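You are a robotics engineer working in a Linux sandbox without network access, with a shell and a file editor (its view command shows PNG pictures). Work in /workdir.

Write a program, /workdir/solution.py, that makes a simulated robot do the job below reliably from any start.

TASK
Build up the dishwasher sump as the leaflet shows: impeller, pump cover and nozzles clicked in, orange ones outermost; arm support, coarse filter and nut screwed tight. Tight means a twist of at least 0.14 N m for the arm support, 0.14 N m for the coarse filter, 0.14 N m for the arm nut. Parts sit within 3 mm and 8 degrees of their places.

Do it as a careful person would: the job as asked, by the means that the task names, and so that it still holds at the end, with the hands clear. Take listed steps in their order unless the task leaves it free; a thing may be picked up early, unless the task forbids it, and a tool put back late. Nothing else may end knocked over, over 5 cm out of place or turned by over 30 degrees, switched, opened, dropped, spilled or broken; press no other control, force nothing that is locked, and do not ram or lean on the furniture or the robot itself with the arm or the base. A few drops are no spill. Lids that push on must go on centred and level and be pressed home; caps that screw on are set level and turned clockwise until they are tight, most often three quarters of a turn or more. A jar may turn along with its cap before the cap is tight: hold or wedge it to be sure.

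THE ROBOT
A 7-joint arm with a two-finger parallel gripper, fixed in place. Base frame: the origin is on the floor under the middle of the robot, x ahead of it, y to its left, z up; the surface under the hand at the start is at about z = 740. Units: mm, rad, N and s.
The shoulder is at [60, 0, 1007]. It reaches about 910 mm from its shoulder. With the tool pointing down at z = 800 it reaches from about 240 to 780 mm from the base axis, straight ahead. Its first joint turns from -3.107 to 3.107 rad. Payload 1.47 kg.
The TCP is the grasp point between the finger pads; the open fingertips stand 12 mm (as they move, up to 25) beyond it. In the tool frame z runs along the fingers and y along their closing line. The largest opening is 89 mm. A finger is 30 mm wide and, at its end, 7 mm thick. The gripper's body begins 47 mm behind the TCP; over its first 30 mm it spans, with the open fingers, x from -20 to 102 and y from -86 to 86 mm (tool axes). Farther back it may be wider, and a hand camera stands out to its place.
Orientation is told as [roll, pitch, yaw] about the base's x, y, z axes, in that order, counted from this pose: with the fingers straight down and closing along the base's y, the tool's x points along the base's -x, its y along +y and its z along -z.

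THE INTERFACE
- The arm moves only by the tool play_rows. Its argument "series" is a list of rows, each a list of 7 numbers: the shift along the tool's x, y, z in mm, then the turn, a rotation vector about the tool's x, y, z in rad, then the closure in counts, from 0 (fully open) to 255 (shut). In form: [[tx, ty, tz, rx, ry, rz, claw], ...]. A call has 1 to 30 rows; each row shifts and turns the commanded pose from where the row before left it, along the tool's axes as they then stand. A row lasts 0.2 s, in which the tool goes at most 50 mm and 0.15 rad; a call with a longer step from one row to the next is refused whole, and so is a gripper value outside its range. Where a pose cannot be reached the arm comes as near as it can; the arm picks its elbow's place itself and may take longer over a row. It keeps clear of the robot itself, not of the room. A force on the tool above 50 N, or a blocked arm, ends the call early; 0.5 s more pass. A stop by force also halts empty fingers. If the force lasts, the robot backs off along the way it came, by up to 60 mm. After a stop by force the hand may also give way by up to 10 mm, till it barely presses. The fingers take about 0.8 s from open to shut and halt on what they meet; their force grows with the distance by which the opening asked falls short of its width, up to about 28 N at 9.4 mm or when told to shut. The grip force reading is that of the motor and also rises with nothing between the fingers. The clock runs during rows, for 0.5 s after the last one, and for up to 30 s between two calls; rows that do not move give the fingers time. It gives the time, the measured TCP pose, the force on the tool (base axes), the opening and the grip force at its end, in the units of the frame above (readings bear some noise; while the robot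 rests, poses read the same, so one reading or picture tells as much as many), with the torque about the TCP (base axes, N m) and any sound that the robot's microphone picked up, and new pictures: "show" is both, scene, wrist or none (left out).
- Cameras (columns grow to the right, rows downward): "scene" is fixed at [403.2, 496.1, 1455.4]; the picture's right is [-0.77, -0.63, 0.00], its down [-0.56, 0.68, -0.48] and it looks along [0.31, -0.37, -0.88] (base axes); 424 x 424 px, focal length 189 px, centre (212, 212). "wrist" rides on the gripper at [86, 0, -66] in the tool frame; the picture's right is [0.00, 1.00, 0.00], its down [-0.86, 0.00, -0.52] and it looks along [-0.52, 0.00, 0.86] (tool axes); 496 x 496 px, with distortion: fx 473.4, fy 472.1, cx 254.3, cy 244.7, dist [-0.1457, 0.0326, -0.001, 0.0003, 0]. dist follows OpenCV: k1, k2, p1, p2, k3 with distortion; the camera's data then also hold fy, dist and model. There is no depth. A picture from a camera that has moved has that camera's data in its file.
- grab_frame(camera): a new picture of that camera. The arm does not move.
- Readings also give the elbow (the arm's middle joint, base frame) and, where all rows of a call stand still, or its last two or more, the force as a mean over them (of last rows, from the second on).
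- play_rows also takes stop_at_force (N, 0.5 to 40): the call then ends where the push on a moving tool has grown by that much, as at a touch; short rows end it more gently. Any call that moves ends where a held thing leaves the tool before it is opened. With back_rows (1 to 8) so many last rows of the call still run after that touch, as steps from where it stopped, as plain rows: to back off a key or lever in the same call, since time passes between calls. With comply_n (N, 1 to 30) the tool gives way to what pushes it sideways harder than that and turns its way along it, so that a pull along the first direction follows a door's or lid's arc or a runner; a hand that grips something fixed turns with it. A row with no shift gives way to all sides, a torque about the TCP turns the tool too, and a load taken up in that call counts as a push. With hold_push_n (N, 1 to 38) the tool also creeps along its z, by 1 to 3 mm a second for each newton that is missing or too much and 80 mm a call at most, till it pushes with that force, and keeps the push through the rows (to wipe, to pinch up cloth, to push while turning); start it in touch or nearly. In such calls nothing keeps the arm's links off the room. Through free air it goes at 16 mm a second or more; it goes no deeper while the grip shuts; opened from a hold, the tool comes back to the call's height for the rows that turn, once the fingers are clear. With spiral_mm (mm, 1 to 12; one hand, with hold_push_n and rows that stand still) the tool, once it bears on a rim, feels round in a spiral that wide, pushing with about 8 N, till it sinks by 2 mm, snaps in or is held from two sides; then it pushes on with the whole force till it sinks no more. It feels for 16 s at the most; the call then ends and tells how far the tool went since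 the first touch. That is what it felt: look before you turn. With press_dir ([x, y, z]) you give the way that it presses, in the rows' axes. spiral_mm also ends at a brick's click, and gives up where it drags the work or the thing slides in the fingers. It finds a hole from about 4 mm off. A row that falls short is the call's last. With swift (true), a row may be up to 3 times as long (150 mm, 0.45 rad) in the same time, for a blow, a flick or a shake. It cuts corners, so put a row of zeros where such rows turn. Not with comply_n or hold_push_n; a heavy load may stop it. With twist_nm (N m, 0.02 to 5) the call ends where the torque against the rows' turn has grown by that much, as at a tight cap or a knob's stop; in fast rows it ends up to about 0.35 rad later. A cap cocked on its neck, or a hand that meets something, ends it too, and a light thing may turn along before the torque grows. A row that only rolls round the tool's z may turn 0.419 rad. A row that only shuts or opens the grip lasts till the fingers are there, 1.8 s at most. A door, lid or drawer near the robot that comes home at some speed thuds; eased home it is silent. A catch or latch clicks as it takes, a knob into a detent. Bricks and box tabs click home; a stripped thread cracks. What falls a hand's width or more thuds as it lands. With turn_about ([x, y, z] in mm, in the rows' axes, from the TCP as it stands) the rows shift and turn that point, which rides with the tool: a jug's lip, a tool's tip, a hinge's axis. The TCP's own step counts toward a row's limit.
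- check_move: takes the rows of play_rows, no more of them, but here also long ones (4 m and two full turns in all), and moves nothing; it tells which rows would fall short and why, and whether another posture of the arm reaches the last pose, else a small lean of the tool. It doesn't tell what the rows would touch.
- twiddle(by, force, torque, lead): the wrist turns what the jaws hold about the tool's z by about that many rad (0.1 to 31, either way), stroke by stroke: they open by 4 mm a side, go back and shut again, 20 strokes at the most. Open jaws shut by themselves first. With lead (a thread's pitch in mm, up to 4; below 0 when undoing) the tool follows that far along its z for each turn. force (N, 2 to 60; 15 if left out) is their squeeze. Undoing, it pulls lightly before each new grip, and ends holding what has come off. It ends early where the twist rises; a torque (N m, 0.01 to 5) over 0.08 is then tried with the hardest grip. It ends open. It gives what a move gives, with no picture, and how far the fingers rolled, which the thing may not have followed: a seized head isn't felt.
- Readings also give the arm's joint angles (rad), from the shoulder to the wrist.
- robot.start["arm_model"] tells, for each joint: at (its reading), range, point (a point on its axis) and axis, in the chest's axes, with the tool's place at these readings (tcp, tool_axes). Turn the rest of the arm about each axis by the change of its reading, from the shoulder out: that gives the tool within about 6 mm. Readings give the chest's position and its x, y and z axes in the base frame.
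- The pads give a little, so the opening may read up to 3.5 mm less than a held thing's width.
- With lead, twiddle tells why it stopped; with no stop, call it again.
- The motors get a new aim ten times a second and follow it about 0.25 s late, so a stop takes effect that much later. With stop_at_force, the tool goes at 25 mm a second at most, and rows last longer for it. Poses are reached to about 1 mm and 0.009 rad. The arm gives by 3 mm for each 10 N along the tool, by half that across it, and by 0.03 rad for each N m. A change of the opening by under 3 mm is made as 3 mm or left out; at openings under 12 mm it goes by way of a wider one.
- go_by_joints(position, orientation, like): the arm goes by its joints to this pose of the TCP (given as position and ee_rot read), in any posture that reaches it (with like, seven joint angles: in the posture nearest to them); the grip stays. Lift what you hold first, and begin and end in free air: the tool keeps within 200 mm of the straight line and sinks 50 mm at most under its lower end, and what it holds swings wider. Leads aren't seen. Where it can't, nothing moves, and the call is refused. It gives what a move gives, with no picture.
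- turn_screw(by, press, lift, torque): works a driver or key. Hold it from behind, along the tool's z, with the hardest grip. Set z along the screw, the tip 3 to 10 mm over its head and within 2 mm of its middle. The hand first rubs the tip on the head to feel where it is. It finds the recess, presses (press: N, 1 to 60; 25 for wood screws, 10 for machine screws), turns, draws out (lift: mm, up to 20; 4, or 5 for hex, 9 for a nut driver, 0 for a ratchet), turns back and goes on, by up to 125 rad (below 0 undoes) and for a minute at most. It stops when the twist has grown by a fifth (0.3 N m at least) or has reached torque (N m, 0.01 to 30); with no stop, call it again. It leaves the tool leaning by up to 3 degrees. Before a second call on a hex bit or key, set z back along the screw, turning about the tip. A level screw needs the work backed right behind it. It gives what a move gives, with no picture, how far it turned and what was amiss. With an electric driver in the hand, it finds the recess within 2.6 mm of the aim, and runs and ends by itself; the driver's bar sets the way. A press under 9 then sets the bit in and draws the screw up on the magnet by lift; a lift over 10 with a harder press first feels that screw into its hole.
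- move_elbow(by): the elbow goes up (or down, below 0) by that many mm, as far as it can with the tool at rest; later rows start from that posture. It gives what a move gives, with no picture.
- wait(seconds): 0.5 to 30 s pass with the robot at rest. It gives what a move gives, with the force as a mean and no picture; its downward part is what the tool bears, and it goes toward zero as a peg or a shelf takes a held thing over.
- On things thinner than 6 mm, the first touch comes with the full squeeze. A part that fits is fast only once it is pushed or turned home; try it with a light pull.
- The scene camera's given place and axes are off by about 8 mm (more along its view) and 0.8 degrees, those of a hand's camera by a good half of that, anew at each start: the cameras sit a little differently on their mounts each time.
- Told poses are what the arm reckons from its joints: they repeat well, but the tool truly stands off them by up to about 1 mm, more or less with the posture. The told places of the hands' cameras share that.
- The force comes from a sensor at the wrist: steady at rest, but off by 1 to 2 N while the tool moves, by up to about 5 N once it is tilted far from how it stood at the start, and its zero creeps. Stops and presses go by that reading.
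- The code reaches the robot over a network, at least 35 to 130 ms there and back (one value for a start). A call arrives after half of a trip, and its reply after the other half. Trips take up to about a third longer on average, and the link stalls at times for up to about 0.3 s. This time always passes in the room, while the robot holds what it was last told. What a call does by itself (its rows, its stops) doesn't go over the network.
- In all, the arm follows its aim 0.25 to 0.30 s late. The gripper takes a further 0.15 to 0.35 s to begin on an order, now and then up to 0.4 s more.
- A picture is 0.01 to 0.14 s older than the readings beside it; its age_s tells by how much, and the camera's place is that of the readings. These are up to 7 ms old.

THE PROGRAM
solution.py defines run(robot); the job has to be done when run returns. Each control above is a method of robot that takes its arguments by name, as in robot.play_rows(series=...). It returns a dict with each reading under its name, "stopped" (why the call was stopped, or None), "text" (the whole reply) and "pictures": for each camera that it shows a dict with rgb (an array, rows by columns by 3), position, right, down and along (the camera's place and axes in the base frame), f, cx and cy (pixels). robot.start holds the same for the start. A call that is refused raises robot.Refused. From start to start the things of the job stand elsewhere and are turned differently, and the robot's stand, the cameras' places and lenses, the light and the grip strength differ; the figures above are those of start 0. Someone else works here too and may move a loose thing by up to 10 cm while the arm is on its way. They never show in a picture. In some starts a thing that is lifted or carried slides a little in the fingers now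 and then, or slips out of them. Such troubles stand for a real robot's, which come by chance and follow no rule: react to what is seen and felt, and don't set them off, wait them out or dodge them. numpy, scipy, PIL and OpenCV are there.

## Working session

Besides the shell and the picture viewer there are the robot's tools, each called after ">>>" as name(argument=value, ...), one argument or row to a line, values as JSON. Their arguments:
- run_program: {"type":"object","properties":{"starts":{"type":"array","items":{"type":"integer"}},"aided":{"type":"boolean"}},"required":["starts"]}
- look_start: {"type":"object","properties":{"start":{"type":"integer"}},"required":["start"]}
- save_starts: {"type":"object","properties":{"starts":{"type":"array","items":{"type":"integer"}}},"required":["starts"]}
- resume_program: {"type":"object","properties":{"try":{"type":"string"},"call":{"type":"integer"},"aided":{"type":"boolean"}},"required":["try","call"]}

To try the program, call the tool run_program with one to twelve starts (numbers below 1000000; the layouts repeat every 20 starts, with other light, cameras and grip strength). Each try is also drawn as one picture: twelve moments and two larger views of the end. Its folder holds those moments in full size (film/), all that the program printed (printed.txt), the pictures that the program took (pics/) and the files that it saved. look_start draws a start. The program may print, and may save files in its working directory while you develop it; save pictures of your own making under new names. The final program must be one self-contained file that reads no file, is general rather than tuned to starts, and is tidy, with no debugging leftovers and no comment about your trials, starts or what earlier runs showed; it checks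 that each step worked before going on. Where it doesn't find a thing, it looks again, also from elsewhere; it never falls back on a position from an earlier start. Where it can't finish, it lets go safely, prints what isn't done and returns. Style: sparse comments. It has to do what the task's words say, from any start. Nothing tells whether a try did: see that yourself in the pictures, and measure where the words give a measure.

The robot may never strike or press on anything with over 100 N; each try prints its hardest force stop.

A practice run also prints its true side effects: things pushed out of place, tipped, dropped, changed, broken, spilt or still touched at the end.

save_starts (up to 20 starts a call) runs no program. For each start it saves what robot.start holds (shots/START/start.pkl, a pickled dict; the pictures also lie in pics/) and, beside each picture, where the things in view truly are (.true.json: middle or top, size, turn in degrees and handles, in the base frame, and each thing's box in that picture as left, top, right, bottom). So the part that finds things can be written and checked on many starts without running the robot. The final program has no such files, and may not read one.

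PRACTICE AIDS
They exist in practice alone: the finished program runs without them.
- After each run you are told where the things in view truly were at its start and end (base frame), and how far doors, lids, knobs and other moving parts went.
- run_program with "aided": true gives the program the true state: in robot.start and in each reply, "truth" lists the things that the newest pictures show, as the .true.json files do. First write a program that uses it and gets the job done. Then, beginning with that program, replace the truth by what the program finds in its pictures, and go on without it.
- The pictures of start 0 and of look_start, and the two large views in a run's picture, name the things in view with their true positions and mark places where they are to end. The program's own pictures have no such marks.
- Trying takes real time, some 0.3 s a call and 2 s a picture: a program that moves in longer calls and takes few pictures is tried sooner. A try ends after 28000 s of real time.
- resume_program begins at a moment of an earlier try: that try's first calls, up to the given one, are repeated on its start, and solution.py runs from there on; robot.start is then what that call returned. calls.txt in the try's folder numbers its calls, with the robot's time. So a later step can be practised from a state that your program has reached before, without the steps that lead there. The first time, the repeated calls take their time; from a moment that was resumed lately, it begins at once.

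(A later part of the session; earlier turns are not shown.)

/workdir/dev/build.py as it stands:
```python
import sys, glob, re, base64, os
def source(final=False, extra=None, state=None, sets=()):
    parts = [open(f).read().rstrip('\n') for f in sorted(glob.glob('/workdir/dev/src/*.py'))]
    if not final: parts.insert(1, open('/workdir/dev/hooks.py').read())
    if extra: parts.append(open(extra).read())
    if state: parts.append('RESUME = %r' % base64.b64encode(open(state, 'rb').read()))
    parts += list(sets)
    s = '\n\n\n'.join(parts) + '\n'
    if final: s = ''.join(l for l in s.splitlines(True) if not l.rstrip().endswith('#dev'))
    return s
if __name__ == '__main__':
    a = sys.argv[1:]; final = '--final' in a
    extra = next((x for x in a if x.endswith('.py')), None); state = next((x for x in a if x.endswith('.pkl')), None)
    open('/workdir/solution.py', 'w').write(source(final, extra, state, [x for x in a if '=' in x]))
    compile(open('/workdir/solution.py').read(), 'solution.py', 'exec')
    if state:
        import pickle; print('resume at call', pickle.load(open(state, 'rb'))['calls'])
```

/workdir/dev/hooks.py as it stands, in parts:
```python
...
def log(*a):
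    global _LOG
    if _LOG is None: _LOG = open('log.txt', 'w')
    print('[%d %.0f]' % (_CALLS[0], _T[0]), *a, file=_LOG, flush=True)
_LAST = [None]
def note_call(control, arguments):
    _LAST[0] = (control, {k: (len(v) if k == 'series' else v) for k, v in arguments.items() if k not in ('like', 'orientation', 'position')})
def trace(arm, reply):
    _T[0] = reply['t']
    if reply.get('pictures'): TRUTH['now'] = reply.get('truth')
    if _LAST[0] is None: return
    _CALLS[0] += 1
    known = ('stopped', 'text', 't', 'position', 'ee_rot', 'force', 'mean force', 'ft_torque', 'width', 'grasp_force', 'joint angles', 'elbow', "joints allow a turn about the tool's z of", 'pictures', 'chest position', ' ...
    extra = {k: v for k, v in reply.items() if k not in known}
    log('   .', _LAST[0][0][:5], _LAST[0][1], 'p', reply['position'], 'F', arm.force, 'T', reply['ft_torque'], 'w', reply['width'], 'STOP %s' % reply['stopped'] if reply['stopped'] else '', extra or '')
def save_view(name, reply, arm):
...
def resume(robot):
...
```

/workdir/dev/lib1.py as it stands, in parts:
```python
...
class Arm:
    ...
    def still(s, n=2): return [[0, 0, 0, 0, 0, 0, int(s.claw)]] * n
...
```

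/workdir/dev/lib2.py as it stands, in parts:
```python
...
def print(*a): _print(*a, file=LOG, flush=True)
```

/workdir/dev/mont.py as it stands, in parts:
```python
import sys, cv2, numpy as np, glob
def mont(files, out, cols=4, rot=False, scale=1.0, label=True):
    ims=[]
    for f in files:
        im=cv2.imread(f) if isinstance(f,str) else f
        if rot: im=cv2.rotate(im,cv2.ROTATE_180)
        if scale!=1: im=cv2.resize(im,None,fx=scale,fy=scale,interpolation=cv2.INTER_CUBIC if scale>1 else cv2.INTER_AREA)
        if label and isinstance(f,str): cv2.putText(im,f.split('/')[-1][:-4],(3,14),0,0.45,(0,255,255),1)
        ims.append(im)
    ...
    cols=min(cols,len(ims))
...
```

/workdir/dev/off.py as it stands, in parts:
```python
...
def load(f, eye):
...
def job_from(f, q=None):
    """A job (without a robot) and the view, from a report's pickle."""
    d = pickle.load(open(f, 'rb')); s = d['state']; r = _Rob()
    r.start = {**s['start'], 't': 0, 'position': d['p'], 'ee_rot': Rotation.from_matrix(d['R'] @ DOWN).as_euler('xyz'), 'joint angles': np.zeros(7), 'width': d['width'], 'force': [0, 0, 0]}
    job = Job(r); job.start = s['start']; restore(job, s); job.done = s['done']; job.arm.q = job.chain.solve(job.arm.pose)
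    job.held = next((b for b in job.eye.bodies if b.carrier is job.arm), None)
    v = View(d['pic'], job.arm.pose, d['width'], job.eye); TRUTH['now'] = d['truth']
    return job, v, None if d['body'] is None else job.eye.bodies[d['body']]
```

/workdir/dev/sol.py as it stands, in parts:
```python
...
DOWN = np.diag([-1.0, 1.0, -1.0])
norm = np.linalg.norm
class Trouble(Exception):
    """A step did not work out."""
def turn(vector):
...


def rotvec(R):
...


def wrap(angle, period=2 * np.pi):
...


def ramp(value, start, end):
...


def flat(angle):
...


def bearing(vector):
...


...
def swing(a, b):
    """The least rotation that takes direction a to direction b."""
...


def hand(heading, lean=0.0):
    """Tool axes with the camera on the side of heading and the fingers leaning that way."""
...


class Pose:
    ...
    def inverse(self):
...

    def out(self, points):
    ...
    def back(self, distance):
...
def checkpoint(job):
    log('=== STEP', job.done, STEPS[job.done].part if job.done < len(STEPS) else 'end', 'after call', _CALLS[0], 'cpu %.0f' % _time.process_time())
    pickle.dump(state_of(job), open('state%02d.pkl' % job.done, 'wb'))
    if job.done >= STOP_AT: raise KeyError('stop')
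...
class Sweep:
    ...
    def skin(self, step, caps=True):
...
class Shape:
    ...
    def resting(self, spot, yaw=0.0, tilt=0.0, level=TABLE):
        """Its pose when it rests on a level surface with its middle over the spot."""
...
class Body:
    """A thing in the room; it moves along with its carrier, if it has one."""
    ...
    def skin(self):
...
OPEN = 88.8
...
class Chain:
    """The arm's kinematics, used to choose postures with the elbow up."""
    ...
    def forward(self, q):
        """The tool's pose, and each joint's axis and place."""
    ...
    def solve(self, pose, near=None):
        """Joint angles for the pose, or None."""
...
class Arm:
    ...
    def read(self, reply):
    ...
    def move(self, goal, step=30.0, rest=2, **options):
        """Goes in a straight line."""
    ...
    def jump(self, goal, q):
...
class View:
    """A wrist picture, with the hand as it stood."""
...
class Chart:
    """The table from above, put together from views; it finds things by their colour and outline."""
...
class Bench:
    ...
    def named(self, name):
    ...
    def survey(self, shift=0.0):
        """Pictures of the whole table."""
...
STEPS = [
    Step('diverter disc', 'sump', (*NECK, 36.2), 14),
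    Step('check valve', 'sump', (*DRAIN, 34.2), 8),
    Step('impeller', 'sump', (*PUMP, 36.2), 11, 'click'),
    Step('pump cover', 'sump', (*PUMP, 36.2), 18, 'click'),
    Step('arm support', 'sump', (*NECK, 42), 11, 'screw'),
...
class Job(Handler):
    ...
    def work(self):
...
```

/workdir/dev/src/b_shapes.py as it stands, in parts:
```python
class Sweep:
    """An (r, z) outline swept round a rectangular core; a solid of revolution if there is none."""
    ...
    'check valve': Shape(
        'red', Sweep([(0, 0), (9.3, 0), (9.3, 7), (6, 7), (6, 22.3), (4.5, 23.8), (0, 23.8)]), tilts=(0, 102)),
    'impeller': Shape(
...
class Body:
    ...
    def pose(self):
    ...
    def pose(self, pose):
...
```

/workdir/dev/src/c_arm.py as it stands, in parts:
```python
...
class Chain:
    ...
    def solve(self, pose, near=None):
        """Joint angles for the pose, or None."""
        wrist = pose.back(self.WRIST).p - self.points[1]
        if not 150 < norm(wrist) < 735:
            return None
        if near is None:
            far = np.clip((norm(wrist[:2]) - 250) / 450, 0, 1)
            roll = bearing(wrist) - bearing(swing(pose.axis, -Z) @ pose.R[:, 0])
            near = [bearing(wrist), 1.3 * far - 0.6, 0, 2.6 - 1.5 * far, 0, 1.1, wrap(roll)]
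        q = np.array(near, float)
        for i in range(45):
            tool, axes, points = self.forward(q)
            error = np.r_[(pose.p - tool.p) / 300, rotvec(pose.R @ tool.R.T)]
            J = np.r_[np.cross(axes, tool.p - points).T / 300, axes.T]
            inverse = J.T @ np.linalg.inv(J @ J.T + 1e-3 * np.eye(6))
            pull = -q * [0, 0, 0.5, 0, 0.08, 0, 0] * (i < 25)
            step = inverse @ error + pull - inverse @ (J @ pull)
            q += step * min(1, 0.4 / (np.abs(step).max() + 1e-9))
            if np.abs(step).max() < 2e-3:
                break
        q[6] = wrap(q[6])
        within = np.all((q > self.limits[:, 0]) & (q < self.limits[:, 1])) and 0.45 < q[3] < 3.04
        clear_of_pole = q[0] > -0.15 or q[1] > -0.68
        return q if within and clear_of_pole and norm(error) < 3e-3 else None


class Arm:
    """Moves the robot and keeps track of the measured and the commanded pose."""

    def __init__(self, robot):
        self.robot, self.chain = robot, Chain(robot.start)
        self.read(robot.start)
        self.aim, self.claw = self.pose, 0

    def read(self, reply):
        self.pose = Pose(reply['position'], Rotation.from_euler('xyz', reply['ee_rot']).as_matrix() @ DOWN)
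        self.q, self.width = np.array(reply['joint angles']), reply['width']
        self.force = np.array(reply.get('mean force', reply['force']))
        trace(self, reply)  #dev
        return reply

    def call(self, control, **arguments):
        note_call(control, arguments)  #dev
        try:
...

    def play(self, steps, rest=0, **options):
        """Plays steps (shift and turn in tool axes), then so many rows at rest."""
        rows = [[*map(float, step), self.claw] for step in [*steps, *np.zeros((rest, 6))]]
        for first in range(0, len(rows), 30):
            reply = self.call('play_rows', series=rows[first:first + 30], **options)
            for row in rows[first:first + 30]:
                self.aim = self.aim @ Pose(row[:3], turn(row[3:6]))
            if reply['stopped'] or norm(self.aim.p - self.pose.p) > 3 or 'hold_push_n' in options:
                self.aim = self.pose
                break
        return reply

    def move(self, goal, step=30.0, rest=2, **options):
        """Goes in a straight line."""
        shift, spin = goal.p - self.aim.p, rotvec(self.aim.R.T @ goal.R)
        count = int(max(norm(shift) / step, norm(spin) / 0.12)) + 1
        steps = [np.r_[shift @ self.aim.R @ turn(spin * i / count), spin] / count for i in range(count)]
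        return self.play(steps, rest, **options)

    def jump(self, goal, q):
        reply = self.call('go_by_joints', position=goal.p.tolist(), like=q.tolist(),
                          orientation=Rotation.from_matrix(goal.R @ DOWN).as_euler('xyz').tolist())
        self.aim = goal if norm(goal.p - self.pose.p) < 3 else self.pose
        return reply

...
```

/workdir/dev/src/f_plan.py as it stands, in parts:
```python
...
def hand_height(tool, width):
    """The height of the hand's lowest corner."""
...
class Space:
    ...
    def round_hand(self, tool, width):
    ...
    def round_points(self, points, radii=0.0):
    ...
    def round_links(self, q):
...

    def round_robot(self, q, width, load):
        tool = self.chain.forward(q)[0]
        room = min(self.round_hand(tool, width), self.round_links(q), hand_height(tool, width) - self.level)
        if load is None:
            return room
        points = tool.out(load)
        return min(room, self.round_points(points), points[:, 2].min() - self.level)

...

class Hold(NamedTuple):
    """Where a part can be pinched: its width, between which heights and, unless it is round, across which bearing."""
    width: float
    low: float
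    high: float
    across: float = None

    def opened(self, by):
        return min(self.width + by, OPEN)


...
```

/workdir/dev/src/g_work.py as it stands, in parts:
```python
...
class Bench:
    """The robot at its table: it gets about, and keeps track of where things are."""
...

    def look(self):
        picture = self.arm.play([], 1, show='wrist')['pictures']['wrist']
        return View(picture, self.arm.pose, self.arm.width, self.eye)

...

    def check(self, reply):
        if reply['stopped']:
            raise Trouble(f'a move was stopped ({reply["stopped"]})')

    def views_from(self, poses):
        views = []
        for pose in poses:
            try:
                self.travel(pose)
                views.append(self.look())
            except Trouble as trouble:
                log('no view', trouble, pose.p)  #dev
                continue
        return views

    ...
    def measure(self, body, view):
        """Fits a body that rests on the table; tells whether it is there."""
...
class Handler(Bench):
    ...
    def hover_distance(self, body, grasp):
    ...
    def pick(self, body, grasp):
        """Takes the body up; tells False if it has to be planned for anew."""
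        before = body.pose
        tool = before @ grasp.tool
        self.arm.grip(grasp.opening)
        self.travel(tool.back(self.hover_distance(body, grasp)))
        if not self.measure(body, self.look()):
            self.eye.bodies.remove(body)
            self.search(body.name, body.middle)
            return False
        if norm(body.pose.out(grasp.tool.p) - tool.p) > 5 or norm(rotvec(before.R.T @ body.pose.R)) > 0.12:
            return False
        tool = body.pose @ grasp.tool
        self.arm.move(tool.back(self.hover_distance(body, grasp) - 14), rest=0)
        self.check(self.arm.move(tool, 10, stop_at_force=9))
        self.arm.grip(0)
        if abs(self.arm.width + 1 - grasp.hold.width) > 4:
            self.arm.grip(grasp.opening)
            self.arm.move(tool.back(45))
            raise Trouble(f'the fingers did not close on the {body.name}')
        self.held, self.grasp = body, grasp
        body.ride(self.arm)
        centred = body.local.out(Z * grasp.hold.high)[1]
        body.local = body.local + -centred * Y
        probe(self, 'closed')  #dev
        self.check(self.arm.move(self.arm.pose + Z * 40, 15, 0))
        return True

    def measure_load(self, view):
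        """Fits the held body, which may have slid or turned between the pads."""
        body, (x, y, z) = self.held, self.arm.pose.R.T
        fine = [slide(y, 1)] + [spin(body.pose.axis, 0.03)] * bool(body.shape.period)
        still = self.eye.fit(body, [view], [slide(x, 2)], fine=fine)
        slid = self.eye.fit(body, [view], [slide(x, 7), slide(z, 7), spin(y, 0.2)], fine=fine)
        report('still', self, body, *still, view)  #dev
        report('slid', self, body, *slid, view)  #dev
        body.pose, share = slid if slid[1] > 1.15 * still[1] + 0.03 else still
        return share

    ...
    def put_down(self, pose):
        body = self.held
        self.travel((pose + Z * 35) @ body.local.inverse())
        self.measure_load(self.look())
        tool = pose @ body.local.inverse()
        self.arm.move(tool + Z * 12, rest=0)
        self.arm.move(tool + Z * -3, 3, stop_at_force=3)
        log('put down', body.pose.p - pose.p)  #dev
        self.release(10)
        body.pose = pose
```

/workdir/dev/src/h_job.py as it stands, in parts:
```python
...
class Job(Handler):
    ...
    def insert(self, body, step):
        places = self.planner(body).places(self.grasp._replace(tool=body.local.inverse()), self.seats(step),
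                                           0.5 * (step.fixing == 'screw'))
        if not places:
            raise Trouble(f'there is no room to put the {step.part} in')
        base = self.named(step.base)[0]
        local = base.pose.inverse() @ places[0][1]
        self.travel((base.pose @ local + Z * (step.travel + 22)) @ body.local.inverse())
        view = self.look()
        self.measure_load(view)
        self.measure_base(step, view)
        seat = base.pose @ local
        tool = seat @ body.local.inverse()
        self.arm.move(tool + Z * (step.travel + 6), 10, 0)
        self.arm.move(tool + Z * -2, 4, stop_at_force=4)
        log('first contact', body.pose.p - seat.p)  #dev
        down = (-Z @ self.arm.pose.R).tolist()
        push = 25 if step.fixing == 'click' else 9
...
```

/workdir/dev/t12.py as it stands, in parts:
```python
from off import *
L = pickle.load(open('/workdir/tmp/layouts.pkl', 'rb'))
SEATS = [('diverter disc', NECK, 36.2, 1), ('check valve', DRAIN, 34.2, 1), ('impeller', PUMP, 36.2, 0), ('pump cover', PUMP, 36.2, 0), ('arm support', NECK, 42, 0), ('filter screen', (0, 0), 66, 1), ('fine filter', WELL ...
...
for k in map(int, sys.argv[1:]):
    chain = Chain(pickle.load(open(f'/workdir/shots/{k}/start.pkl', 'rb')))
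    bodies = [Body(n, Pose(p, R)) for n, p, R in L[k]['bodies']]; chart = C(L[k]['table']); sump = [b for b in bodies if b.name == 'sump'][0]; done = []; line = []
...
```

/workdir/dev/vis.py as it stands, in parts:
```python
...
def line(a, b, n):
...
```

View /workdir/tmp/m.png

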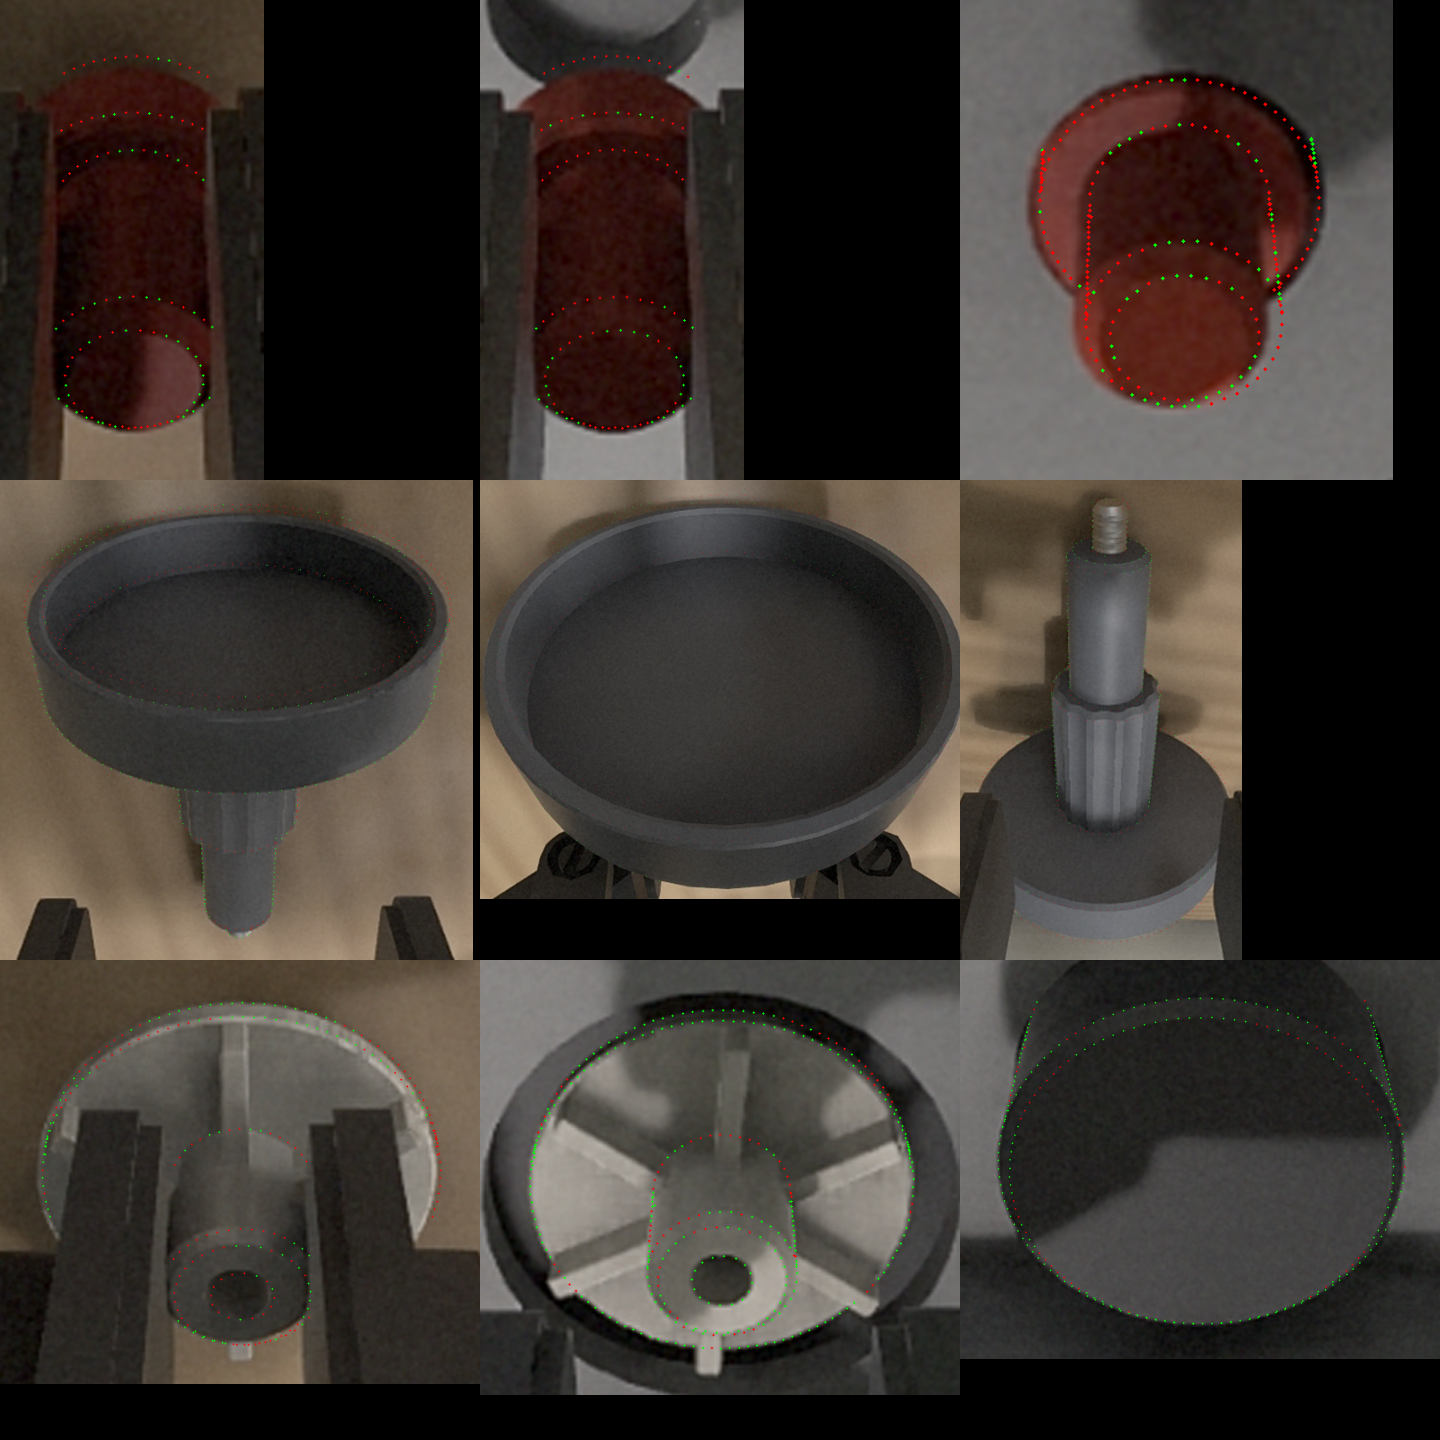

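```bash
cd /workdir; python3 - <<'E'
p='dev/src/b_shapes.py'; s=open(p).read()
s=s.replace("Sweep([(0, 0), (9.3, 0), (9.3, 7), (6, 7), (6, 22.3), (4.5, 23.8), (0, 23.8)]), tilts=(0, 102))","Sweep([(0, 0), (8, 0), (9.3, 1.3), (9.3, 6), (6, 6), (6, 22.4), (4.5, 23.9), (0, 23.9)]),\n        tilts=(0, 102))")
open(p,'w').write(s)
p='dev/hooks.py'; s=open(p).read()
s=s.replace("if k not in ('like', 'orientation', 'position')})","if k not in ('like', 'orientation', 'position', 'press_dir', 'turn_about')})\n    if control == 'go_by_joints': _LAST[0] = (control, np.array(arguments['like']))")
s=s.replace("'STOP %s' % reply['stopped'] if reply['stopped'] else '', extra or '')","'STOP %s' % reply['stopped'][:60] if reply['stopped'] else '', extra or '', 'dq %s' % (arm.q - _LAST[0][1]) if _LAST[0][0] == 'go_by_joints' and np.abs(arm.q - _LAST[0][1]).max() > 0.1 else '')")
open(p,'w').write(s)
import pickle
d=pickle.load(open('runs/013_start1/o030.pkl','rb')); s=d['state']; s['claw']=255; s['calls']=138; pickle.dump(s,open('tmp/s.pkl','wb'))
E
cat > dev/x_ref.py <<'E'
def run(robot):
    job = resume(robot); arm = job.arm; arm.aim = arm.pose; ch = arm.chain
    home, qh = arm.pose + Z * 100, None
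    arm.move(home); qh = arm.q.copy(); log('home', qh)
    def attempt(pose, q):
        log('try', pose.p, q)
        try: arm.jump(pose, q); ok = True
        except Trouble as t: log('  REFUSED', t); return
        try: arm.jump(home, qh)
        except Trouble as t: log('  BACK REFUSED', t)
    q1 = np.array([-1.04, 0.46, 0.05, 2.37, 1.73, 1.32, -2.84]); T = ch.forward(q1)[0]
    for dz in (100, 50):
        attempt(T + Z * dz, ch.solve(T + Z * dz, q1))
    q2 = ch.solve(T + Z * 100, [-1.04, 0.46, 0.05, 2.37, -1.41, -1.32, 0.3])
    if q2 is not None: attempt(T + Z * 100, q2)
    for z in (930, 830):
        for head in (-0.45, 0.0, -1.0):
            P = Pose([497, -232, z], hand(head, 1.4)); q = ch.solve(P, [-0.5, 0.2, 0, 2.5, 0, -0.6, 0])
            if q is not None: attempt(P, q)
E
python3 dev/build.py dev/x_ref.py tmp/s.pkl
```

```text
resume at call 138
```

>>> resume_program(
  try="013_start1",
  call=138,
)

```text
start 1: the program ran to its end; ended at 253 s after 10 calls; force stops 1, the hardest at 50 N; side effects: ds support is still touched; picture: runs/014_start1/film.png
truly, at the start (base frame, mm): dishwasher sump middle [517.0, 29.0, 776.0], turned -93.0 degrees; diverter disc middle [379.0, -210.0, 748.0], turned 97.0 degrees; filter screen middle [522.0, 352.0, 748.0], turned -98.0 degrees; fine filter middle [648.0, -330.0, 783.0], turned -164.0 degrees; bearing ring middle [365.0, 439.0, 745.0], turned -88.0 degrees; spray arm middle [295.0, -2.0, 750.0], turned -90.0 degrees; thrust washer middle [293.0, 442.0, 744.0], turned -19.0 degrees; pump impeller middle [424.0, -302.0, 749.0], turned 1.0 degrees; pump cover middle [273.0, -213.0, 752.0], turned -23.0 degrees; arm support middle [520.0, -229.0, 765.0], turned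 73.0 degrees; coarse filter middle [429.0, -405.0, 774.0], turned -130.0 degrees; blue nozzle middle [361.0, 180.0, 749.0], turned 179.0 degrees; blue nozzle middle [401.0, 533.0, 749.0], turned -76.0 degrees; nozzle holder middle [348.0, 315.0, 745.0], turned -90.0 degrees
truly, at the end (base frame, mm): dishwasher sump middle [517.0, 29.0, 776.0], turned -93.0 degrees; diverter disc middle [514.0, -36.0, 784.0], turned -93.0 degrees; filter screen middle [522.0, 352.0, 748.0], turned -98.0 degrees; fine filter middle [648.0, -330.0, 783.0], turned -164.0 degrees; spray arm middle [295.0, -2.0, 750.0], turned -90.0 degrees; pump cover middle [467.0, 31.0, 789.0], turned 19.0 degrees; arm support middle [500.0, -233.0, 909.0], turned -157.0 degrees; coarse filter middle [429.0, -405.0, 774.0], turned -130.0 degrees
```

```bash
cd /workdir; cut -c1-220 $(ls -d runs/* | tail -1)/log.txt
```

```text
[139 245]    . play_ {'series': 6} p [491.4, -235.8, 926.0] F [-0.43 -0.26 -1.43] T [0.06, -0.11, 0.02] w 29.6   
[139 245] home [-0.45 -0.07 -0.14  2.38  0.73  0.56  1.78]
[139 245] try [ 480.06 -240.69  931.43] [-1.01  0.15  0.02  2.45  1.69  1.3  -2.6 ]
[139 245]   REFUSED the robot refused a move (it found no way there; nothing moved)
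[139 245] try [ 480.06 -240.69  881.43] [-1.03  0.3   0.04  2.42  1.71  1.31 -2.73]
[139 245]   REFUSED the robot refused a move (it found no way there; nothing moved)
[139 245] try [ 480.06 -240.69  931.43] [-1.01  0.66 -0.07  2.18 -1.46 -1.4   0.3 ]
[139 245]   REFUSED the robot refused a move (it found no way there; nothing moved)
[139 245] try [ 497. -232.  930.] [-0.53  0.48  0.    2.72 -0.08 -1.46 -0.  ]
[139 245]   REFUSED the robot refused a move (it found no way there; nothing moved)
[139 245] try [ 497. -232.  930.] [-0.9   0.53 -0.02  2.53 -0.93 -1.36  0.07]
[139 245]   REFUSED the robot refused a move (it found no way there; nothing moved)
[139 245] try [ 497. -232.  930.] [-0.07  0.54  0.02  2.51  0.97 -1.36 -0.08]
[139 245]   REFUSED the robot refused a move (it found no way there; nothing moved)
[139 245] try [ 497. -232.  830.] [-0.83  0.9  -0.05  2.39 -0.86 -1.53 -0.09]
[140 249]    . go_by [-0.83  0.9  -0.05  2.39 -0.86 -1.53 -0.09] p [489.2, -247.3, 800.0] F [-1.6 -3.2  0. ] T [0.22, -0.13, 0.14] w 29.3 STOP the force on the tool passed its limit at 50 N (the readings {'stops so far':
[141 253]    . go_by [-0.45 -0.07 -0.14  2.38  0.73  0.56  1.78] p [491.0, -235.9, 925.8] F [-0.2 -0.4 -1.8] T [0.07, -0.09, 0.02] w 29.3  {'stops so far': '1, the hardest at 50 N'} dq [-0.15  0.    0.15 -0.    0.01  0.0
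[141 253] try [ 497. -232.  830.] [-0.13  0.9   0.06  2.37  0.9  -1.52  0.08]
[141 253]   REFUSED the robot refused a move (it found no way there; nothing moved)
```

```bash
cd /workdir; python3 - <<'E'
p='dev/src/c_arm.py'; s=open(p).read()
s=s.replace("        q[6] = wrap(q[6])\n","")
s=s.replace('''            far = np.clip((norm(wrist[:2]) - 250) / 450, 0, 1)
            roll = bearing(wrist) - bearing(swing(pose.axis, -Z) @ pose.R[:, 0])
            near = [bearing(wrist), 1.3 * far - 0.6, 0, 2.6 - 1.5 * far, 0, 1.1, wrap(roll)]
''','''            far = ramp(norm(wrist[:2]), 250, 700)
            near = [bearing(wrist), 1.3 * far - 0.6, 0, 2.6 - 1.5 * far, 0, 1.1, -self.polar(pose)[5]]
''')
s=s.replace('''        return q if within and clear_of_pole and norm(error) < 3e-3 else None
''','''        return q if within and clear_of_pole and norm(error) < 3e-3 else None

    def polar(self, pose):
        """The pose as seen from the base: reach, bearing, height, lean (two numbers) and roll."""
        way = pose.p - self.base
        R = turn(-Z * bearing(way)) @ pose.R
        lean = swing(-Z, R[:, 2])
        return np.r_[norm(way[:2]), bearing(way), way[2], rotvec(lean)[:2], bearing(lean.T @ R[:, 0])]

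    def placed(self, polar):
        reach, angle, height, *lean, roll = polar
        return Pose(self.base + reach * flat(angle) + Z * height, turn(Z * angle) @ turn([*lean, 0]) @ hand(roll))

    def arc(self, start, end):
        """Poses, half a row apart, that lead round the base from one polar pose to the other."""
        change = end - start
        length = norm(change[:3] * [1, max(start[0], end[0]), 1])
        count = int(max(length / 45, (norm(change[3:5]) + abs(change[1] + change[5])) / 0.14, abs(change[1]) / 0.14)) + 1
        return [self.placed(polar) for polar in np.linspace(start, end, 2 * count + 1)[1:]]
''')
a=s.index("    def move("); b=s.index("    def jump(")
s=s[:a]+'''    def follow(self, poses, rest=2, **options):
        steps = [before.inverse() @ after for before, after in zip([self.aim, *poses], poses)]
        return self.play([np.r_[step.p, rotvec(step.R)] for step in steps], rest, **options)

    def move(self, goal, step=30.0, rest=2, **options):
        """Goes in a straight line."""
        shift, spin = goal.p - self.aim.p, rotvec(goal.R @ self.aim.R.T)
        shares = np.linspace(0, 1, int(max(norm(shift) / step, norm(spin) / 0.12)) + 2)[1:]
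        return self.follow([Pose(self.aim.p + s * shift, turn(s * spin) @ self.aim.R) for s in shares], rest, **options)

'''+s[b:]
a=s.index("    def play("); b=s.index("    def follow(")
s=s[:a]+'''    def play(self, steps, rest=0, show='none', **options):
        """Plays steps (shift and turn in tool axes), then so many rows at rest."""
        rows = [[*map(float, step), self.claw] for step in [*steps, *np.zeros((rest, 6))]]
        for first in range(0, len(rows), 30):
            reply = self.call('play_rows', series=rows[first:first + 30], **options,
                              show=show if first + 30 >= len(rows) else 'none')
            for row in rows[first:first + 30]:
                self.aim = self.aim @ Pose(row[:3], turn(row[3:6]))
            strayed = norm(self.aim.p - self.pose.p) > 4 or norm(rotvec(self.aim.R.T @ self.pose.R)) > 0.04
            if reply['stopped'] or strayed or 'hold_push_n' in options:
                self.aim = self.pose
                break
        return reply

'''+s[b:]
open(p,'w').write(s)

p='dev/src/f_plan.py'; s=open(p).read()
a=s.index("    def round_robot("); b=s.index("class Hold(")
s=s[:a]+'''    def round_tool(self, tool, width, load):
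        room = min(self.round_hand(tool, width), hand_height(tool, width) - self.level)
        if load is None:
            return room
        points = tool.out(load)
        return min(room, self.round_points(points), points[:, 2].min() - self.level)

    def passable(self, poses, width, load):
        """Whether the hand and its load can go through the poses; near the ends they need less room."""
        ends = [(end, self.round_tool(end, width, load)) for end in (poses[0], poses[-1])]
        for pose in poses[1:-1]:
            need = min(room - 1.5 + 0.2 * norm((pose.p - end.p)[:2]) + 15 * norm(rotvec(pose.R @ end.R.T))
                       for end, room in ends)
            if self.round_tool(pose, width, load) < min(need, 20):
                return False
        return True

    def reachable(self, poses, q):
        """Whether the arm can follow the poses from this posture."""
        for pose in poses:
            q = self.chain.solve(pose, q)
            if q is None or self.round_links(q) < -5:
                return False
        return True


'''+s[b:]
open(p,'w').write(s)

p='dev/src/g_work.py'; s=open(p).read()
a=s.index("    def look("); b=s.index("    def check(")
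s=s[:a]+'''    def look(self, reply=None):
        if not (reply and reply.get('pictures')):
            reply = self.arm.play([], 1, show='wrist')
        return View(reply['pictures']['wrist'], self.arm.pose, self.arm.width, self.eye)

    def ways(self, goal):
        """Lists of polar waypoints from here to the goal, short ones first."""
        here, there = self.chain.polar(self.arm.aim), self.chain.polar(goal)
        yield here, there
        top = max(here[2], there[2])
        for rise, pull, lean in ((0, 0, 1), (30, 0, 1), (70, 0, 1), (120, 0, 1), (70, 40, 1), (120, 80, 1), (200, 120, 1),
                                 (100, 120, 0), (200, 200, 0)):
            up, over = (np.r_[end[0] + np.clip(470 - end[0], -pull, pull), end[1], top + rise, end[3:]] for end in (here, there))
            if lean:
                yield from ((here, over, there), (here, up, there), (here, up, over, there))
            else:
                yield here, up, up * [1, 1, 1, 0, 0, 1], over * [1, 1, 1, 0, 0, 1], over, there

    def travel(self, goal, show='none'):
        """Takes the tool to the goal by a way that is free."""
        load = self.held and self.held.local.out(self.held.shape.skin[::4])
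        space = self.space()
        for attempt in range(2):
            for way in self.ways(goal):
                legs = [self.chain.arc(a, b) for a, b in zip(way, way[1:]) if np.abs(a - b).max() > 1e-6]
                poses = [self.arm.aim] + sum(legs, [])
                if space.passable(poses, self.arm.width, load) and space.reachable(poses[2::2], self.arm.q):
                    log('way', len(way), way[1][2], self.arm.q)  #dev
                    reply = self.arm.follow(sum((leg[1::2] + leg[-1:] for leg in legs), []), 1, show=show)
                    self.check(reply)
                    if norm(self.arm.pose.p - goal.p) < 4 and norm(rotvec(self.arm.pose.R.T @ goal.R)) < 0.04:
                        return reply
                    break
            if not attempt:
                self.unwind(space, load)
        raise Trouble('the way is barred')

    def unwind(self, space, load):
        """Brings the arm to a plain posture high above the table."""
        log('unwind', self.arm.q)  #dev
        here = self.chain.polar(self.arm.pose)
        for rise, pull in ((250, 200), (180, 100), (100, 0)):
            up = np.r_[here[0] + np.clip(470 - here[0], -pull, pull), here[1], min(here[2] + rise, self.level + 380), here[3:]]
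            poses = [self.arm.aim] + self.chain.arc(here, up)
            if space.passable(poses, self.arm.width, load):
                self.check(self.arm.follow(poses[2::2]))
                break
        plain = self.chain.placed(np.r_[470, here[1], self.level + 340, 0, 0, np.clip(here[5], -2, 2)])
        if self.arm.pose.p[2] > self.level + 230:
            self.check(self.arm.jump(plain, self.chain.solve(plain)))

'''+s[b:]
s=s.replace('''                self.travel(pose)
                views.append(self.look())
''','''                views.append(self.look(self.travel(pose, 'wrist')))
''')
s=s.replace('''        self.travel(tool.back(self.hover_distance(body, grasp)))
        if not self.measure(body, self.look()):
''','''        if not self.measure(body, self.look(self.travel(tool.back(self.hover_distance(body, grasp)), 'wrist'))):
''')
s=s.replace('''        self.travel((pose + Z * 35) @ body.local.inverse())
        self.measure_load(self.look())
''','''        self.measure_load(self.look(self.travel((pose + Z * 35) @ body.local.inverse(), 'wrist')))
''')
s=s.replace("body.pose, share = slid if slid[1] > 1.15 * still[1] + 0.03 else still","body.pose, share = slid if slid[1] > 1.5 * still[1] + 0.05 else still")
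open(p,'w').write(s)
p='dev/src/h_job.py'; s=open(p).read()
s=s.replace('''        self.travel((base.pose @ local + Z * (step.travel + 22)) @ body.local.inverse())
        view = self.look()
''','''        view = self.look(self.travel((base.pose @ local + Z * (step.travel + 25)) @ body.local.inverse(), 'wrist'))
''')
open(p,'w').write(s)
p='dev/hooks.py'; s=open(p).read()
s=s.replace("'press_dir', 'turn_about')}","'press_dir', 'turn_about') and v != 'none'}")
open(p,'w').write(s)
E
cd dev; export OMP_NUM_THREADS=1 OPENBLAS_NUM_THREADS=1; (timeout 500 python3 t12.py 0 1 4 5 10 12 > ../tmp/a.txt 2>&1 & timeout 500 python3 t12.py 7 8 9 13 17 18 > ../tmp/b.txt 2>&1; wait); cat ../tmp/a.txt ../tmp/b.txt | tr ';' '\n' | grep -E "arm support|spray|FAIL|Error|line"
```

```text
0 arm support [r550 w30 l80 t34 c1.3 ->r562 tilt0] 3s
 spray arm [r340 w38 l0 t0 c3.4] 1s
1 arm support [r514 w30 l-105 t6 c0.8 ->r540 tilt111] [r499 w30 l80 t31 c1.1 ->r499 tilt0] 5s
 spray arm [r235 w48 l-20 t20 c2.1] 0s
 arm support [r541 w30 l80 t31 c1.1 ->r492 tilt0] 2s
 spray arm [r392 w38 l0 t0 c4.0] 0s
5 arm support [r671 w30 l80 t34 c2.3 ->r638 tilt0] 2s
 spray arm [r335 w38 l0 t0 c3.9] 0s
 arm support [r742 w30 l105 t15 c0.9 ->r469 tilt111] [r483 w30 l80 t31 c1.1 ->r483 tilt0] 5s
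 spray arm [r388 w38 l0 t0 c3.7] 0s
 arm support [r638 w20 l90 t25 c1.5 ->r550 tilt0] 1s
 spray arm [r424 w38 l0 t0 c4.9] 0s
 arm support [r833 w84 l135 t27 c2.3 ->r612 tilt111] [r614 w30 l70 t41 c1.7 ->r643 tilt0] 5s
8 arm support [r707 w30 l-105 t6 c0.8 ->r540 tilt111] [r497 w30 l80 t31 c1.1 ->r497 tilt0] 5s
9 arm support [r567 w30 l80 t31 c1.1 ->r525 tilt0] 2s
 spray arm [r228 w48 l-20 t20 c3.5] 0s
13 arm support [r710 w30 l105 t6 c0.8 ->r497 tilt111] [r540 w30 l70 t41 c1.6 ->r540 tilt0] 4s
 arm support [r705 w30 l-105 t15 c0.9 ->r517 tilt111] [r524 w30 l80 t31 c1.1 ->r524 tilt0] 4s
 spray arm [r267 w48 l-10 t10 c1.4] 0s
18 arm support [r651 w30 l-105 t6 c0.8 ->r589 tilt111] [r541 w30 l80 t31 c1.1 ->r541 tilt0] 5s
 spray arm [r291 w38 l0 t0 c4.6] 0s
```

```bash
cd /workdir/dev; cat > mock.py <<'E'
from off import *
import traceback
L = pickle.load(open('/workdir/tmp/layouts.pkl', 'rb'))
class Fake:
    class Refused(Exception): pass
    def __init__(s, k):
        s.start = pickle.load(open(f'/workdir/shots/{k}/start.pkl', 'rb')); s.chain = Chain(s.start); s.q = np.array(s.start['joint angles']); s.pose = s.chain.forward(s.q)[0]; s.t = 0; s.w = OPEN; s.n = 0; s.notes = []
    def reply(s): s.n += 1; return dict(t=s.t, position=s.pose.p.round(2).tolist(), ee_rot=Rotation.from_matrix(s.pose.R @ DOWN).as_euler('xyz'), width=s.w, force=[0, 0, 0], ft_torque=[0, 0, 0], stopped=None, text='', **{'joint angles': s.q})
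    def play_rows(s, series, **o):
        assert len(series) <= 30
        for r in series:
            assert norm(r[:3]) <= 50 and (norm(r[3:6]) <= 0.15 or (not any(r[:5]) and abs(r[5]) < .419)), r
            s.pose = s.pose @ Pose(r[:3], turn(r[3:6])); q = s.chain.solve(s.pose, s.q); s.t += 0.2
            if q is None: s.notes.append('noik@%s' % STEPS[min(s.job.done, len(STEPS) - 1)].part)
            else: s.q = q
            s.w = OPEN - .35 * r[6] if r[6] < 255 else s.next_width
        s.t += .6; return s.reply()
    def go_by_joints(s, position, orientation, like):
        s.q = np.array(like); s.pose = s.chain.forward(s.q)[0]; s.t += 3; s.notes.append('jump@%s' % STEPS[s.job.done].part); return s.reply()
sol.log = lambda *a: None; sol.PROBE = False; sol.checkpoint = lambda j: None; sol.report = lambda *a: None
class MJob(Job):
    def look(s, r=None): return None
    def measure(s, b, v): return True
    def measure_load(s, v): return 1
    def measure_base(s, *a): return 1
    def screw(s, *a): pass
    def pick(s, b, g): s.arm.robot.next_width = g.hold.width; s.picks += 1; return super().pick(b, g)
if __name__ == '__main__':
  for k in map(int, sys.argv[1:]):
    r = Fake(k); job = r.job = MJob(r); job.picks = 0; t0 = time.time()
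    job.eye.bodies = [Body(n, Pose(p, R)) for n, p, R in L[k]['bodies']]; job.chart = Chart.__new__(Chart); job.chart.table = L[k]['table']; job.eye.calibrated = True
    job.eye.fit = lambda body, *a, **k: (body.pose, 1.0)
    if k == 19: b = min(job.named('blue nozzle'), key=lambda b: norm(b.middle - job.named('coarse filter')[0].middle)); b.pose = b.shape.resting(np.array([415., 314]))
    B = job.eye.bodies; job.eye.bodies = []; n = len(job.survey()); job.eye.bodies = B
    try: job.work(); res = 'ok'
    except Trouble as t: res = 'FAIL %s: %s %s' % (STEPS[job.done].part, t, [f.name for f in traceback.extract_tb(t.__traceback__)][2:])
    print(k, res, 'views', n, 'picks', job.picks, 'calls', r.n, 'sim %.0f' % r.t, 'cpu %.0f' % (time.time() - t0), sorted(set(r.notes)), flush=True)
E
export OMP_NUM_THREADS=1 OPENBLAS_NUM_THREADS=1; (timeout 560 python3 mock.py 0 1 2 3 4 5 6 10 11 12 > ../tmp/a.txt 2>&1 & timeout 560 python3 mock.py 7 8 9 13 14 15 16 17 18 19 > ../tmp/b.txt 2>&1; wait); cat ../tmp/a.txt ../tmp/b.txt
```

```text
0 FAIL diverter disc: the way is barred ['fetch', 'pick', 'pick', 'travel'] views 12 picks 1 calls 17 sim 42 cpu 3 ['jump@diverter disc']
1 ok views 12 picks 21 calls 256 sim 496 cpu 21 ['jump@coarse filter', 'noik@coarse filter']
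2 ok views 12 picks 21 calls 256 sim 495 cpu 15 []
3 FAIL arm support: the way is barred ['fetch', 'put_down', 'travel'] views 12 picks 6 calls 78 sim 145 cpu 10 ['jump@arm support']
4 FAIL blue nozzle: the blue nozzle could not be taken up ['fetch'] views 12 picks 25 calls 297 sim 490 cpu 29 []
5 ok views 12 picks 22 calls 269 sim 505 cpu 16 []
6 ok views 12 picks 21 calls 258 sim 487 cpu 14 []
10 ok views 12 picks 23 calls 278 sim 507 cpu 17 []
Traceback (most recent call last):
  File "/workdir/dev/mock.py", line 35, in <module>
    try: job.work(); res = 'ok'
         ~~~~~~~~^^
  File "/workdir/dev/sol.py", line 1473, in work
    self.insert(self.fetch(step), step)
                ~~~~~~~~~~^^^^^^
  File "/workdir/dev/sol.py", line 1405, in fetch
    self.put_down(rest)
    ~~~~~~~~~~~~~^^^^^^
  File "/workdir/dev/sol.py", line 1342, in put_down
    self.measure_load(self.look(self.travel((pose + Z * 35) @ body.local.inverse(), 'wrist')))
                                ~~~~~~~~~~~^^^^^^^^^^^^^^^^^^^^^^^^^^^^^^^^^^^^^^^^^^^^^^^^^
  File "/workdir/dev/sol.py", line 1169, in travel
    reply = self.arm.follow(sum((leg[1::2] + leg[-1:] for leg in legs), []), 1, show=show)
  File "/workdir/dev/sol.py", line 497, in follow
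    return self.play([np.r_[step.p, rotvec(step.R)] for step in steps], rest, **options)
           ~~~~~~~~~^^^^^^^^^^^^^^^^^^^^^^^^^^^^^^^^^^^^^^^^^^^^^^^^^^^^^^^^^^^^^^^^^^^^
  File "/workdir/dev/sol.py", line 485, in play
    reply = self.call('play_rows', series=rows[first:first + 30], **options,
  File "/workdir/dev/sol.py", line 477, in call
    return self.read(getattr(self.robot, control)(**arguments))
                     ~~~~~~~~~~~~~~~~~~~~~~~~~~~~^^^^^^^^^^^^^
  File "/workdir/dev/mock.py", line 12, in play_rows
    assert norm(r[:3]) <= 50 and (norm(r[3:6]) <= 0.15 or (not any(r[:5]) and abs(r[5]) < .419)), r
           ^^^^^^^^^^^^^^^^^^^^^^^^^^^^^^^^^^^^^^^^^^^^^^^^^^^^^^^^^^^^^^^^^^^^^^^^^^^^^^^^^^^^^
AssertionError: [-6.598052332371822, -3.68238510546837, -22.389910531918474, -0.0641976752620978, 0.09722568635088978, -0.0952074994732117, 255]
7 ok views 12 picks 24 calls 292 sim 546 cpu 29 ['jump@diverter disc']
8 ok views 12 picks 25 calls 302 sim 560 cpu 23 []
9 ok views 12 picks 20 calls 243 sim 470 cpu 11 []
13 ok views 12 picks 24 calls 287 sim 526 cpu 21 []
14 ok views 12 picks 22 calls 267 sim 485 cpu 18 ['jump@diverter disc', 'noik@diverter disc']
15 ok views 12 picks 24 calls 287 sim 513 cpu 21 []
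16 FAIL arm support: the way is barred ['fetch', 'pick', 'pick', 'travel'] views 12 picks 5 calls 63 sim 116 cpu 4 ['jump@arm support']
17 ok views 12 picks 24 calls 289 sim 521 cpu 17 []
18 ok views 12 picks 23 calls 278 sim 526 cpu 20 []
19 ok views 12 picks 23 calls 280 sim 524 cpu 19 ['jump@diverter disc', 'noik@diverter disc']
```

```bash
cd /workdir/dev; python3 - <<'E'
p='src/c_arm.py'; s=open(p).read()
a=s.index("        change = end - start\n"); b=s.index("class Arm:")
s=s[:a]+'''        poses = [self.placed(polar) for polar in np.linspace(start, end, 9)]
        steps = [before.inverse() @ after for before, after in zip(poses, poses[1:])]
        rows = int(8 * max(max(norm(step.p) / 46, norm(rotvec(step.R)) / 0.14) for step in steps)) + 1
        return [self.placed(polar) for polar in np.linspace(start, end, 2 * rows + 1)[1:]]


'''+s[b:]
open(p,'w').write(s)
p='src/g_work.py'; s=open(p).read()
a=s.index("        top = max(here[2], there[2])\n"); b=s.index("    def travel(")
s=s[:a]+'''        top = min(max(here[2], there[2]), self.level + 330)
        for rise, pull in (0, 0), (30, 0), (70, 0), (30, 50), (120, 0), (70, 110), (130, 110), (0, 200), (200, 200):
            up, over = (np.r_[end[0] + np.clip(470 - end[0], -pull, pull), end[1], top + rise, end[3:]] for end in (here, there))
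            yield from ((here, over, there), (here, up, there), (here, up, over, there))
            if pull > 100:
                yield here, up, up * [1, 1, 1, 0, 0, 1], over * [1, 1, 1, 0, 0, 1], over, there

'''+s[b:]
open(p,'w').write(s)
E
cat > mock2.py <<'E'
from mock import *
k = int(sys.argv[1])
r = Fake(k); job = r.job = MJob(r); job.picks = 0
job.eye.bodies = [Body(n, Pose(p, R)) for n, p, R in L[k]['bodies']]; job.chart = Chart.__new__(Chart); job.chart.table = L[k]['table']; job.eye.calibrated = True
job.eye.fit = lambda body, *a, **k: (body.pose, 1.0)
B = job.eye.bodies; job.eye.bodies = []; n = len(job.survey()); job.eye.bodies = B
hist = []; sol.log = lambda *a: hist.append(a)
old = Bench.unwind
def unwind(self, space, load):
    goal = sys._getframe(1).f_locals['goal']; print('UNWIND from', self.chain.polar(self.arm.aim), self.arm.q, 'to', self.chain.polar(goal), self.chain.solve(goal), 'room', space.round_tool(goal, self.arm.width, load))
    s = ''
    for way in self.ways(goal):
        legs = [self.chain.arc(a, b) for a, b in zip(way, way[1:]) if np.abs(a - b).max() > 1e-6]; poses = [self.arm.aim] + sum(legs, [])
        s += 'pP'[int(space.passable(poses, self.arm.width, load))] + 'rR'[int(space.reachable(poses[2::2], self.arm.q))] + ' '
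    print(s); old(self, space, load)
Bench.unwind = unwind
try: job.work()
except Trouble as t:
    print(t)
    for h in hist[-5:]: print(*h)
E
export OMP_NUM_THREADS=1 OPENBLAS_NUM_THREADS=1; for k in 0 3 16 4 1; do echo == $k; python3 mock2.py $k; done
```

```text
== 0
== 3
UNWIND from [369.07  -0.38 818.37   0.34  -0.12  -1.91] [-0.51 -0.07 -0.01  2.64  0.66  0.6   1.22] to [447.18  -0.24 855.8    0.37  -1.53   0.24] None room 25.0
pr pr pr pr Pr Pr Pr Pr Pr Pr Pr Pr Pr Pr Pr Pr Pr Pr Pr Pr Pr Pr Pr Pr pr pr pr pr Pr Pr Pr Pr 
the way is barred
   . play_ {'series': 1} p [402.07, -138.57, 778.37] F [0 0 0] T [0, 0, 0] w 20   
   . play_ {'series': 3} p [402.07, -138.57, 818.37] F [0 0 0] T [0, 0, 0] w 20   
unwind [-0.51 -0.07 -0.01  2.64  0.66  0.6   1.22]
   . play_ {'series': 8} p [495.61, -176.46, 1068.37] F [0 0 0] T [0, 0, 0] w 20   
   . go_by [-0.38 -0.03  0.    1.75  0.    1.42  1.91] p [495.61, -176.46, 1080.0] F [0 0 0] T [0, 0, 0] w 20   
== 16
UNWIND from [496.74   0.4  850.78   0.     0.    -0.12] [0.4  0.24 0.   2.1  0.   0.8  0.12] to [635.55   0.02 831.35  -0.51   0.31   0.57] None room 24.173215497644794
pr pr pr pr pr pr pr pr pr pr pr pr pr pr pr pr pr pr pr pr pr pr pr pr pr pr pr pr pr pr pr pr 
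the way is barred
route arm support [677.96 -22.01 765.51] Hold(width=30, low=22, high=62, across=None) 80.0 1.360265608544759 [556.77 -75.14 740.  ]
   . play_ {'series': 1} p [516.8, 195.25, 850.78] F [0 0 0] T [0, 0, 0] w 44.0   
unwind [0.4  0.24 0.   2.1  0.   0.8  0.12]
   . play_ {'series': 8} p [492.21, 184.75, 1100.78] F [0 0 0] T [0, 0, 0] w 44.0   
   . go_by [ 0.4  -0.03  0.    1.75 -0.    1.42  0.12] p [492.21, 184.75, 1080.0] F [0 0 0] T [0, 0, 0] w 44.0   
== 4
the blue nozzle could not be taken up
   . play_ {'series': 1} p [44.06, 529.78, 785.5] F [0 0 0] T [0, 0, 0] w 17   
   . play_ {'series': 8, 'stop_at_force': 3} p [44.06, 529.78, 770.5] F [0 0 0] T [0, 0, 0] w 17   
put down [-0.01 -0.   -3.  ]
   . play_ {'series': 1} p [44.06, 529.78, 770.5] F [0 0 0] T [0, 0, 0] w 26.85   
   . play_ {'series': 4} p [44.06, 529.78, 815.5] F [0 0 0] T [0, 0, 0] w 26.85   
== 1
UNWIND from [492.4   -0.81 892.38   0.     0.     0.11] [-0.62  0.69 -0.33  1.31 -2.92 -1.17  2.87] to [469.69   0.21 968.38   0.     0.     2.15] [ 0.21  0.   -0.    2.04  0.    1.1  -2.15] room 25.0
pr pr pr pr pr pr pr pr pr Pr pr pr pr pr pr Pr pr pr Pr Pr Pr pr Pr Pr pr pr pr pr Pr pr Pr Pr 
```

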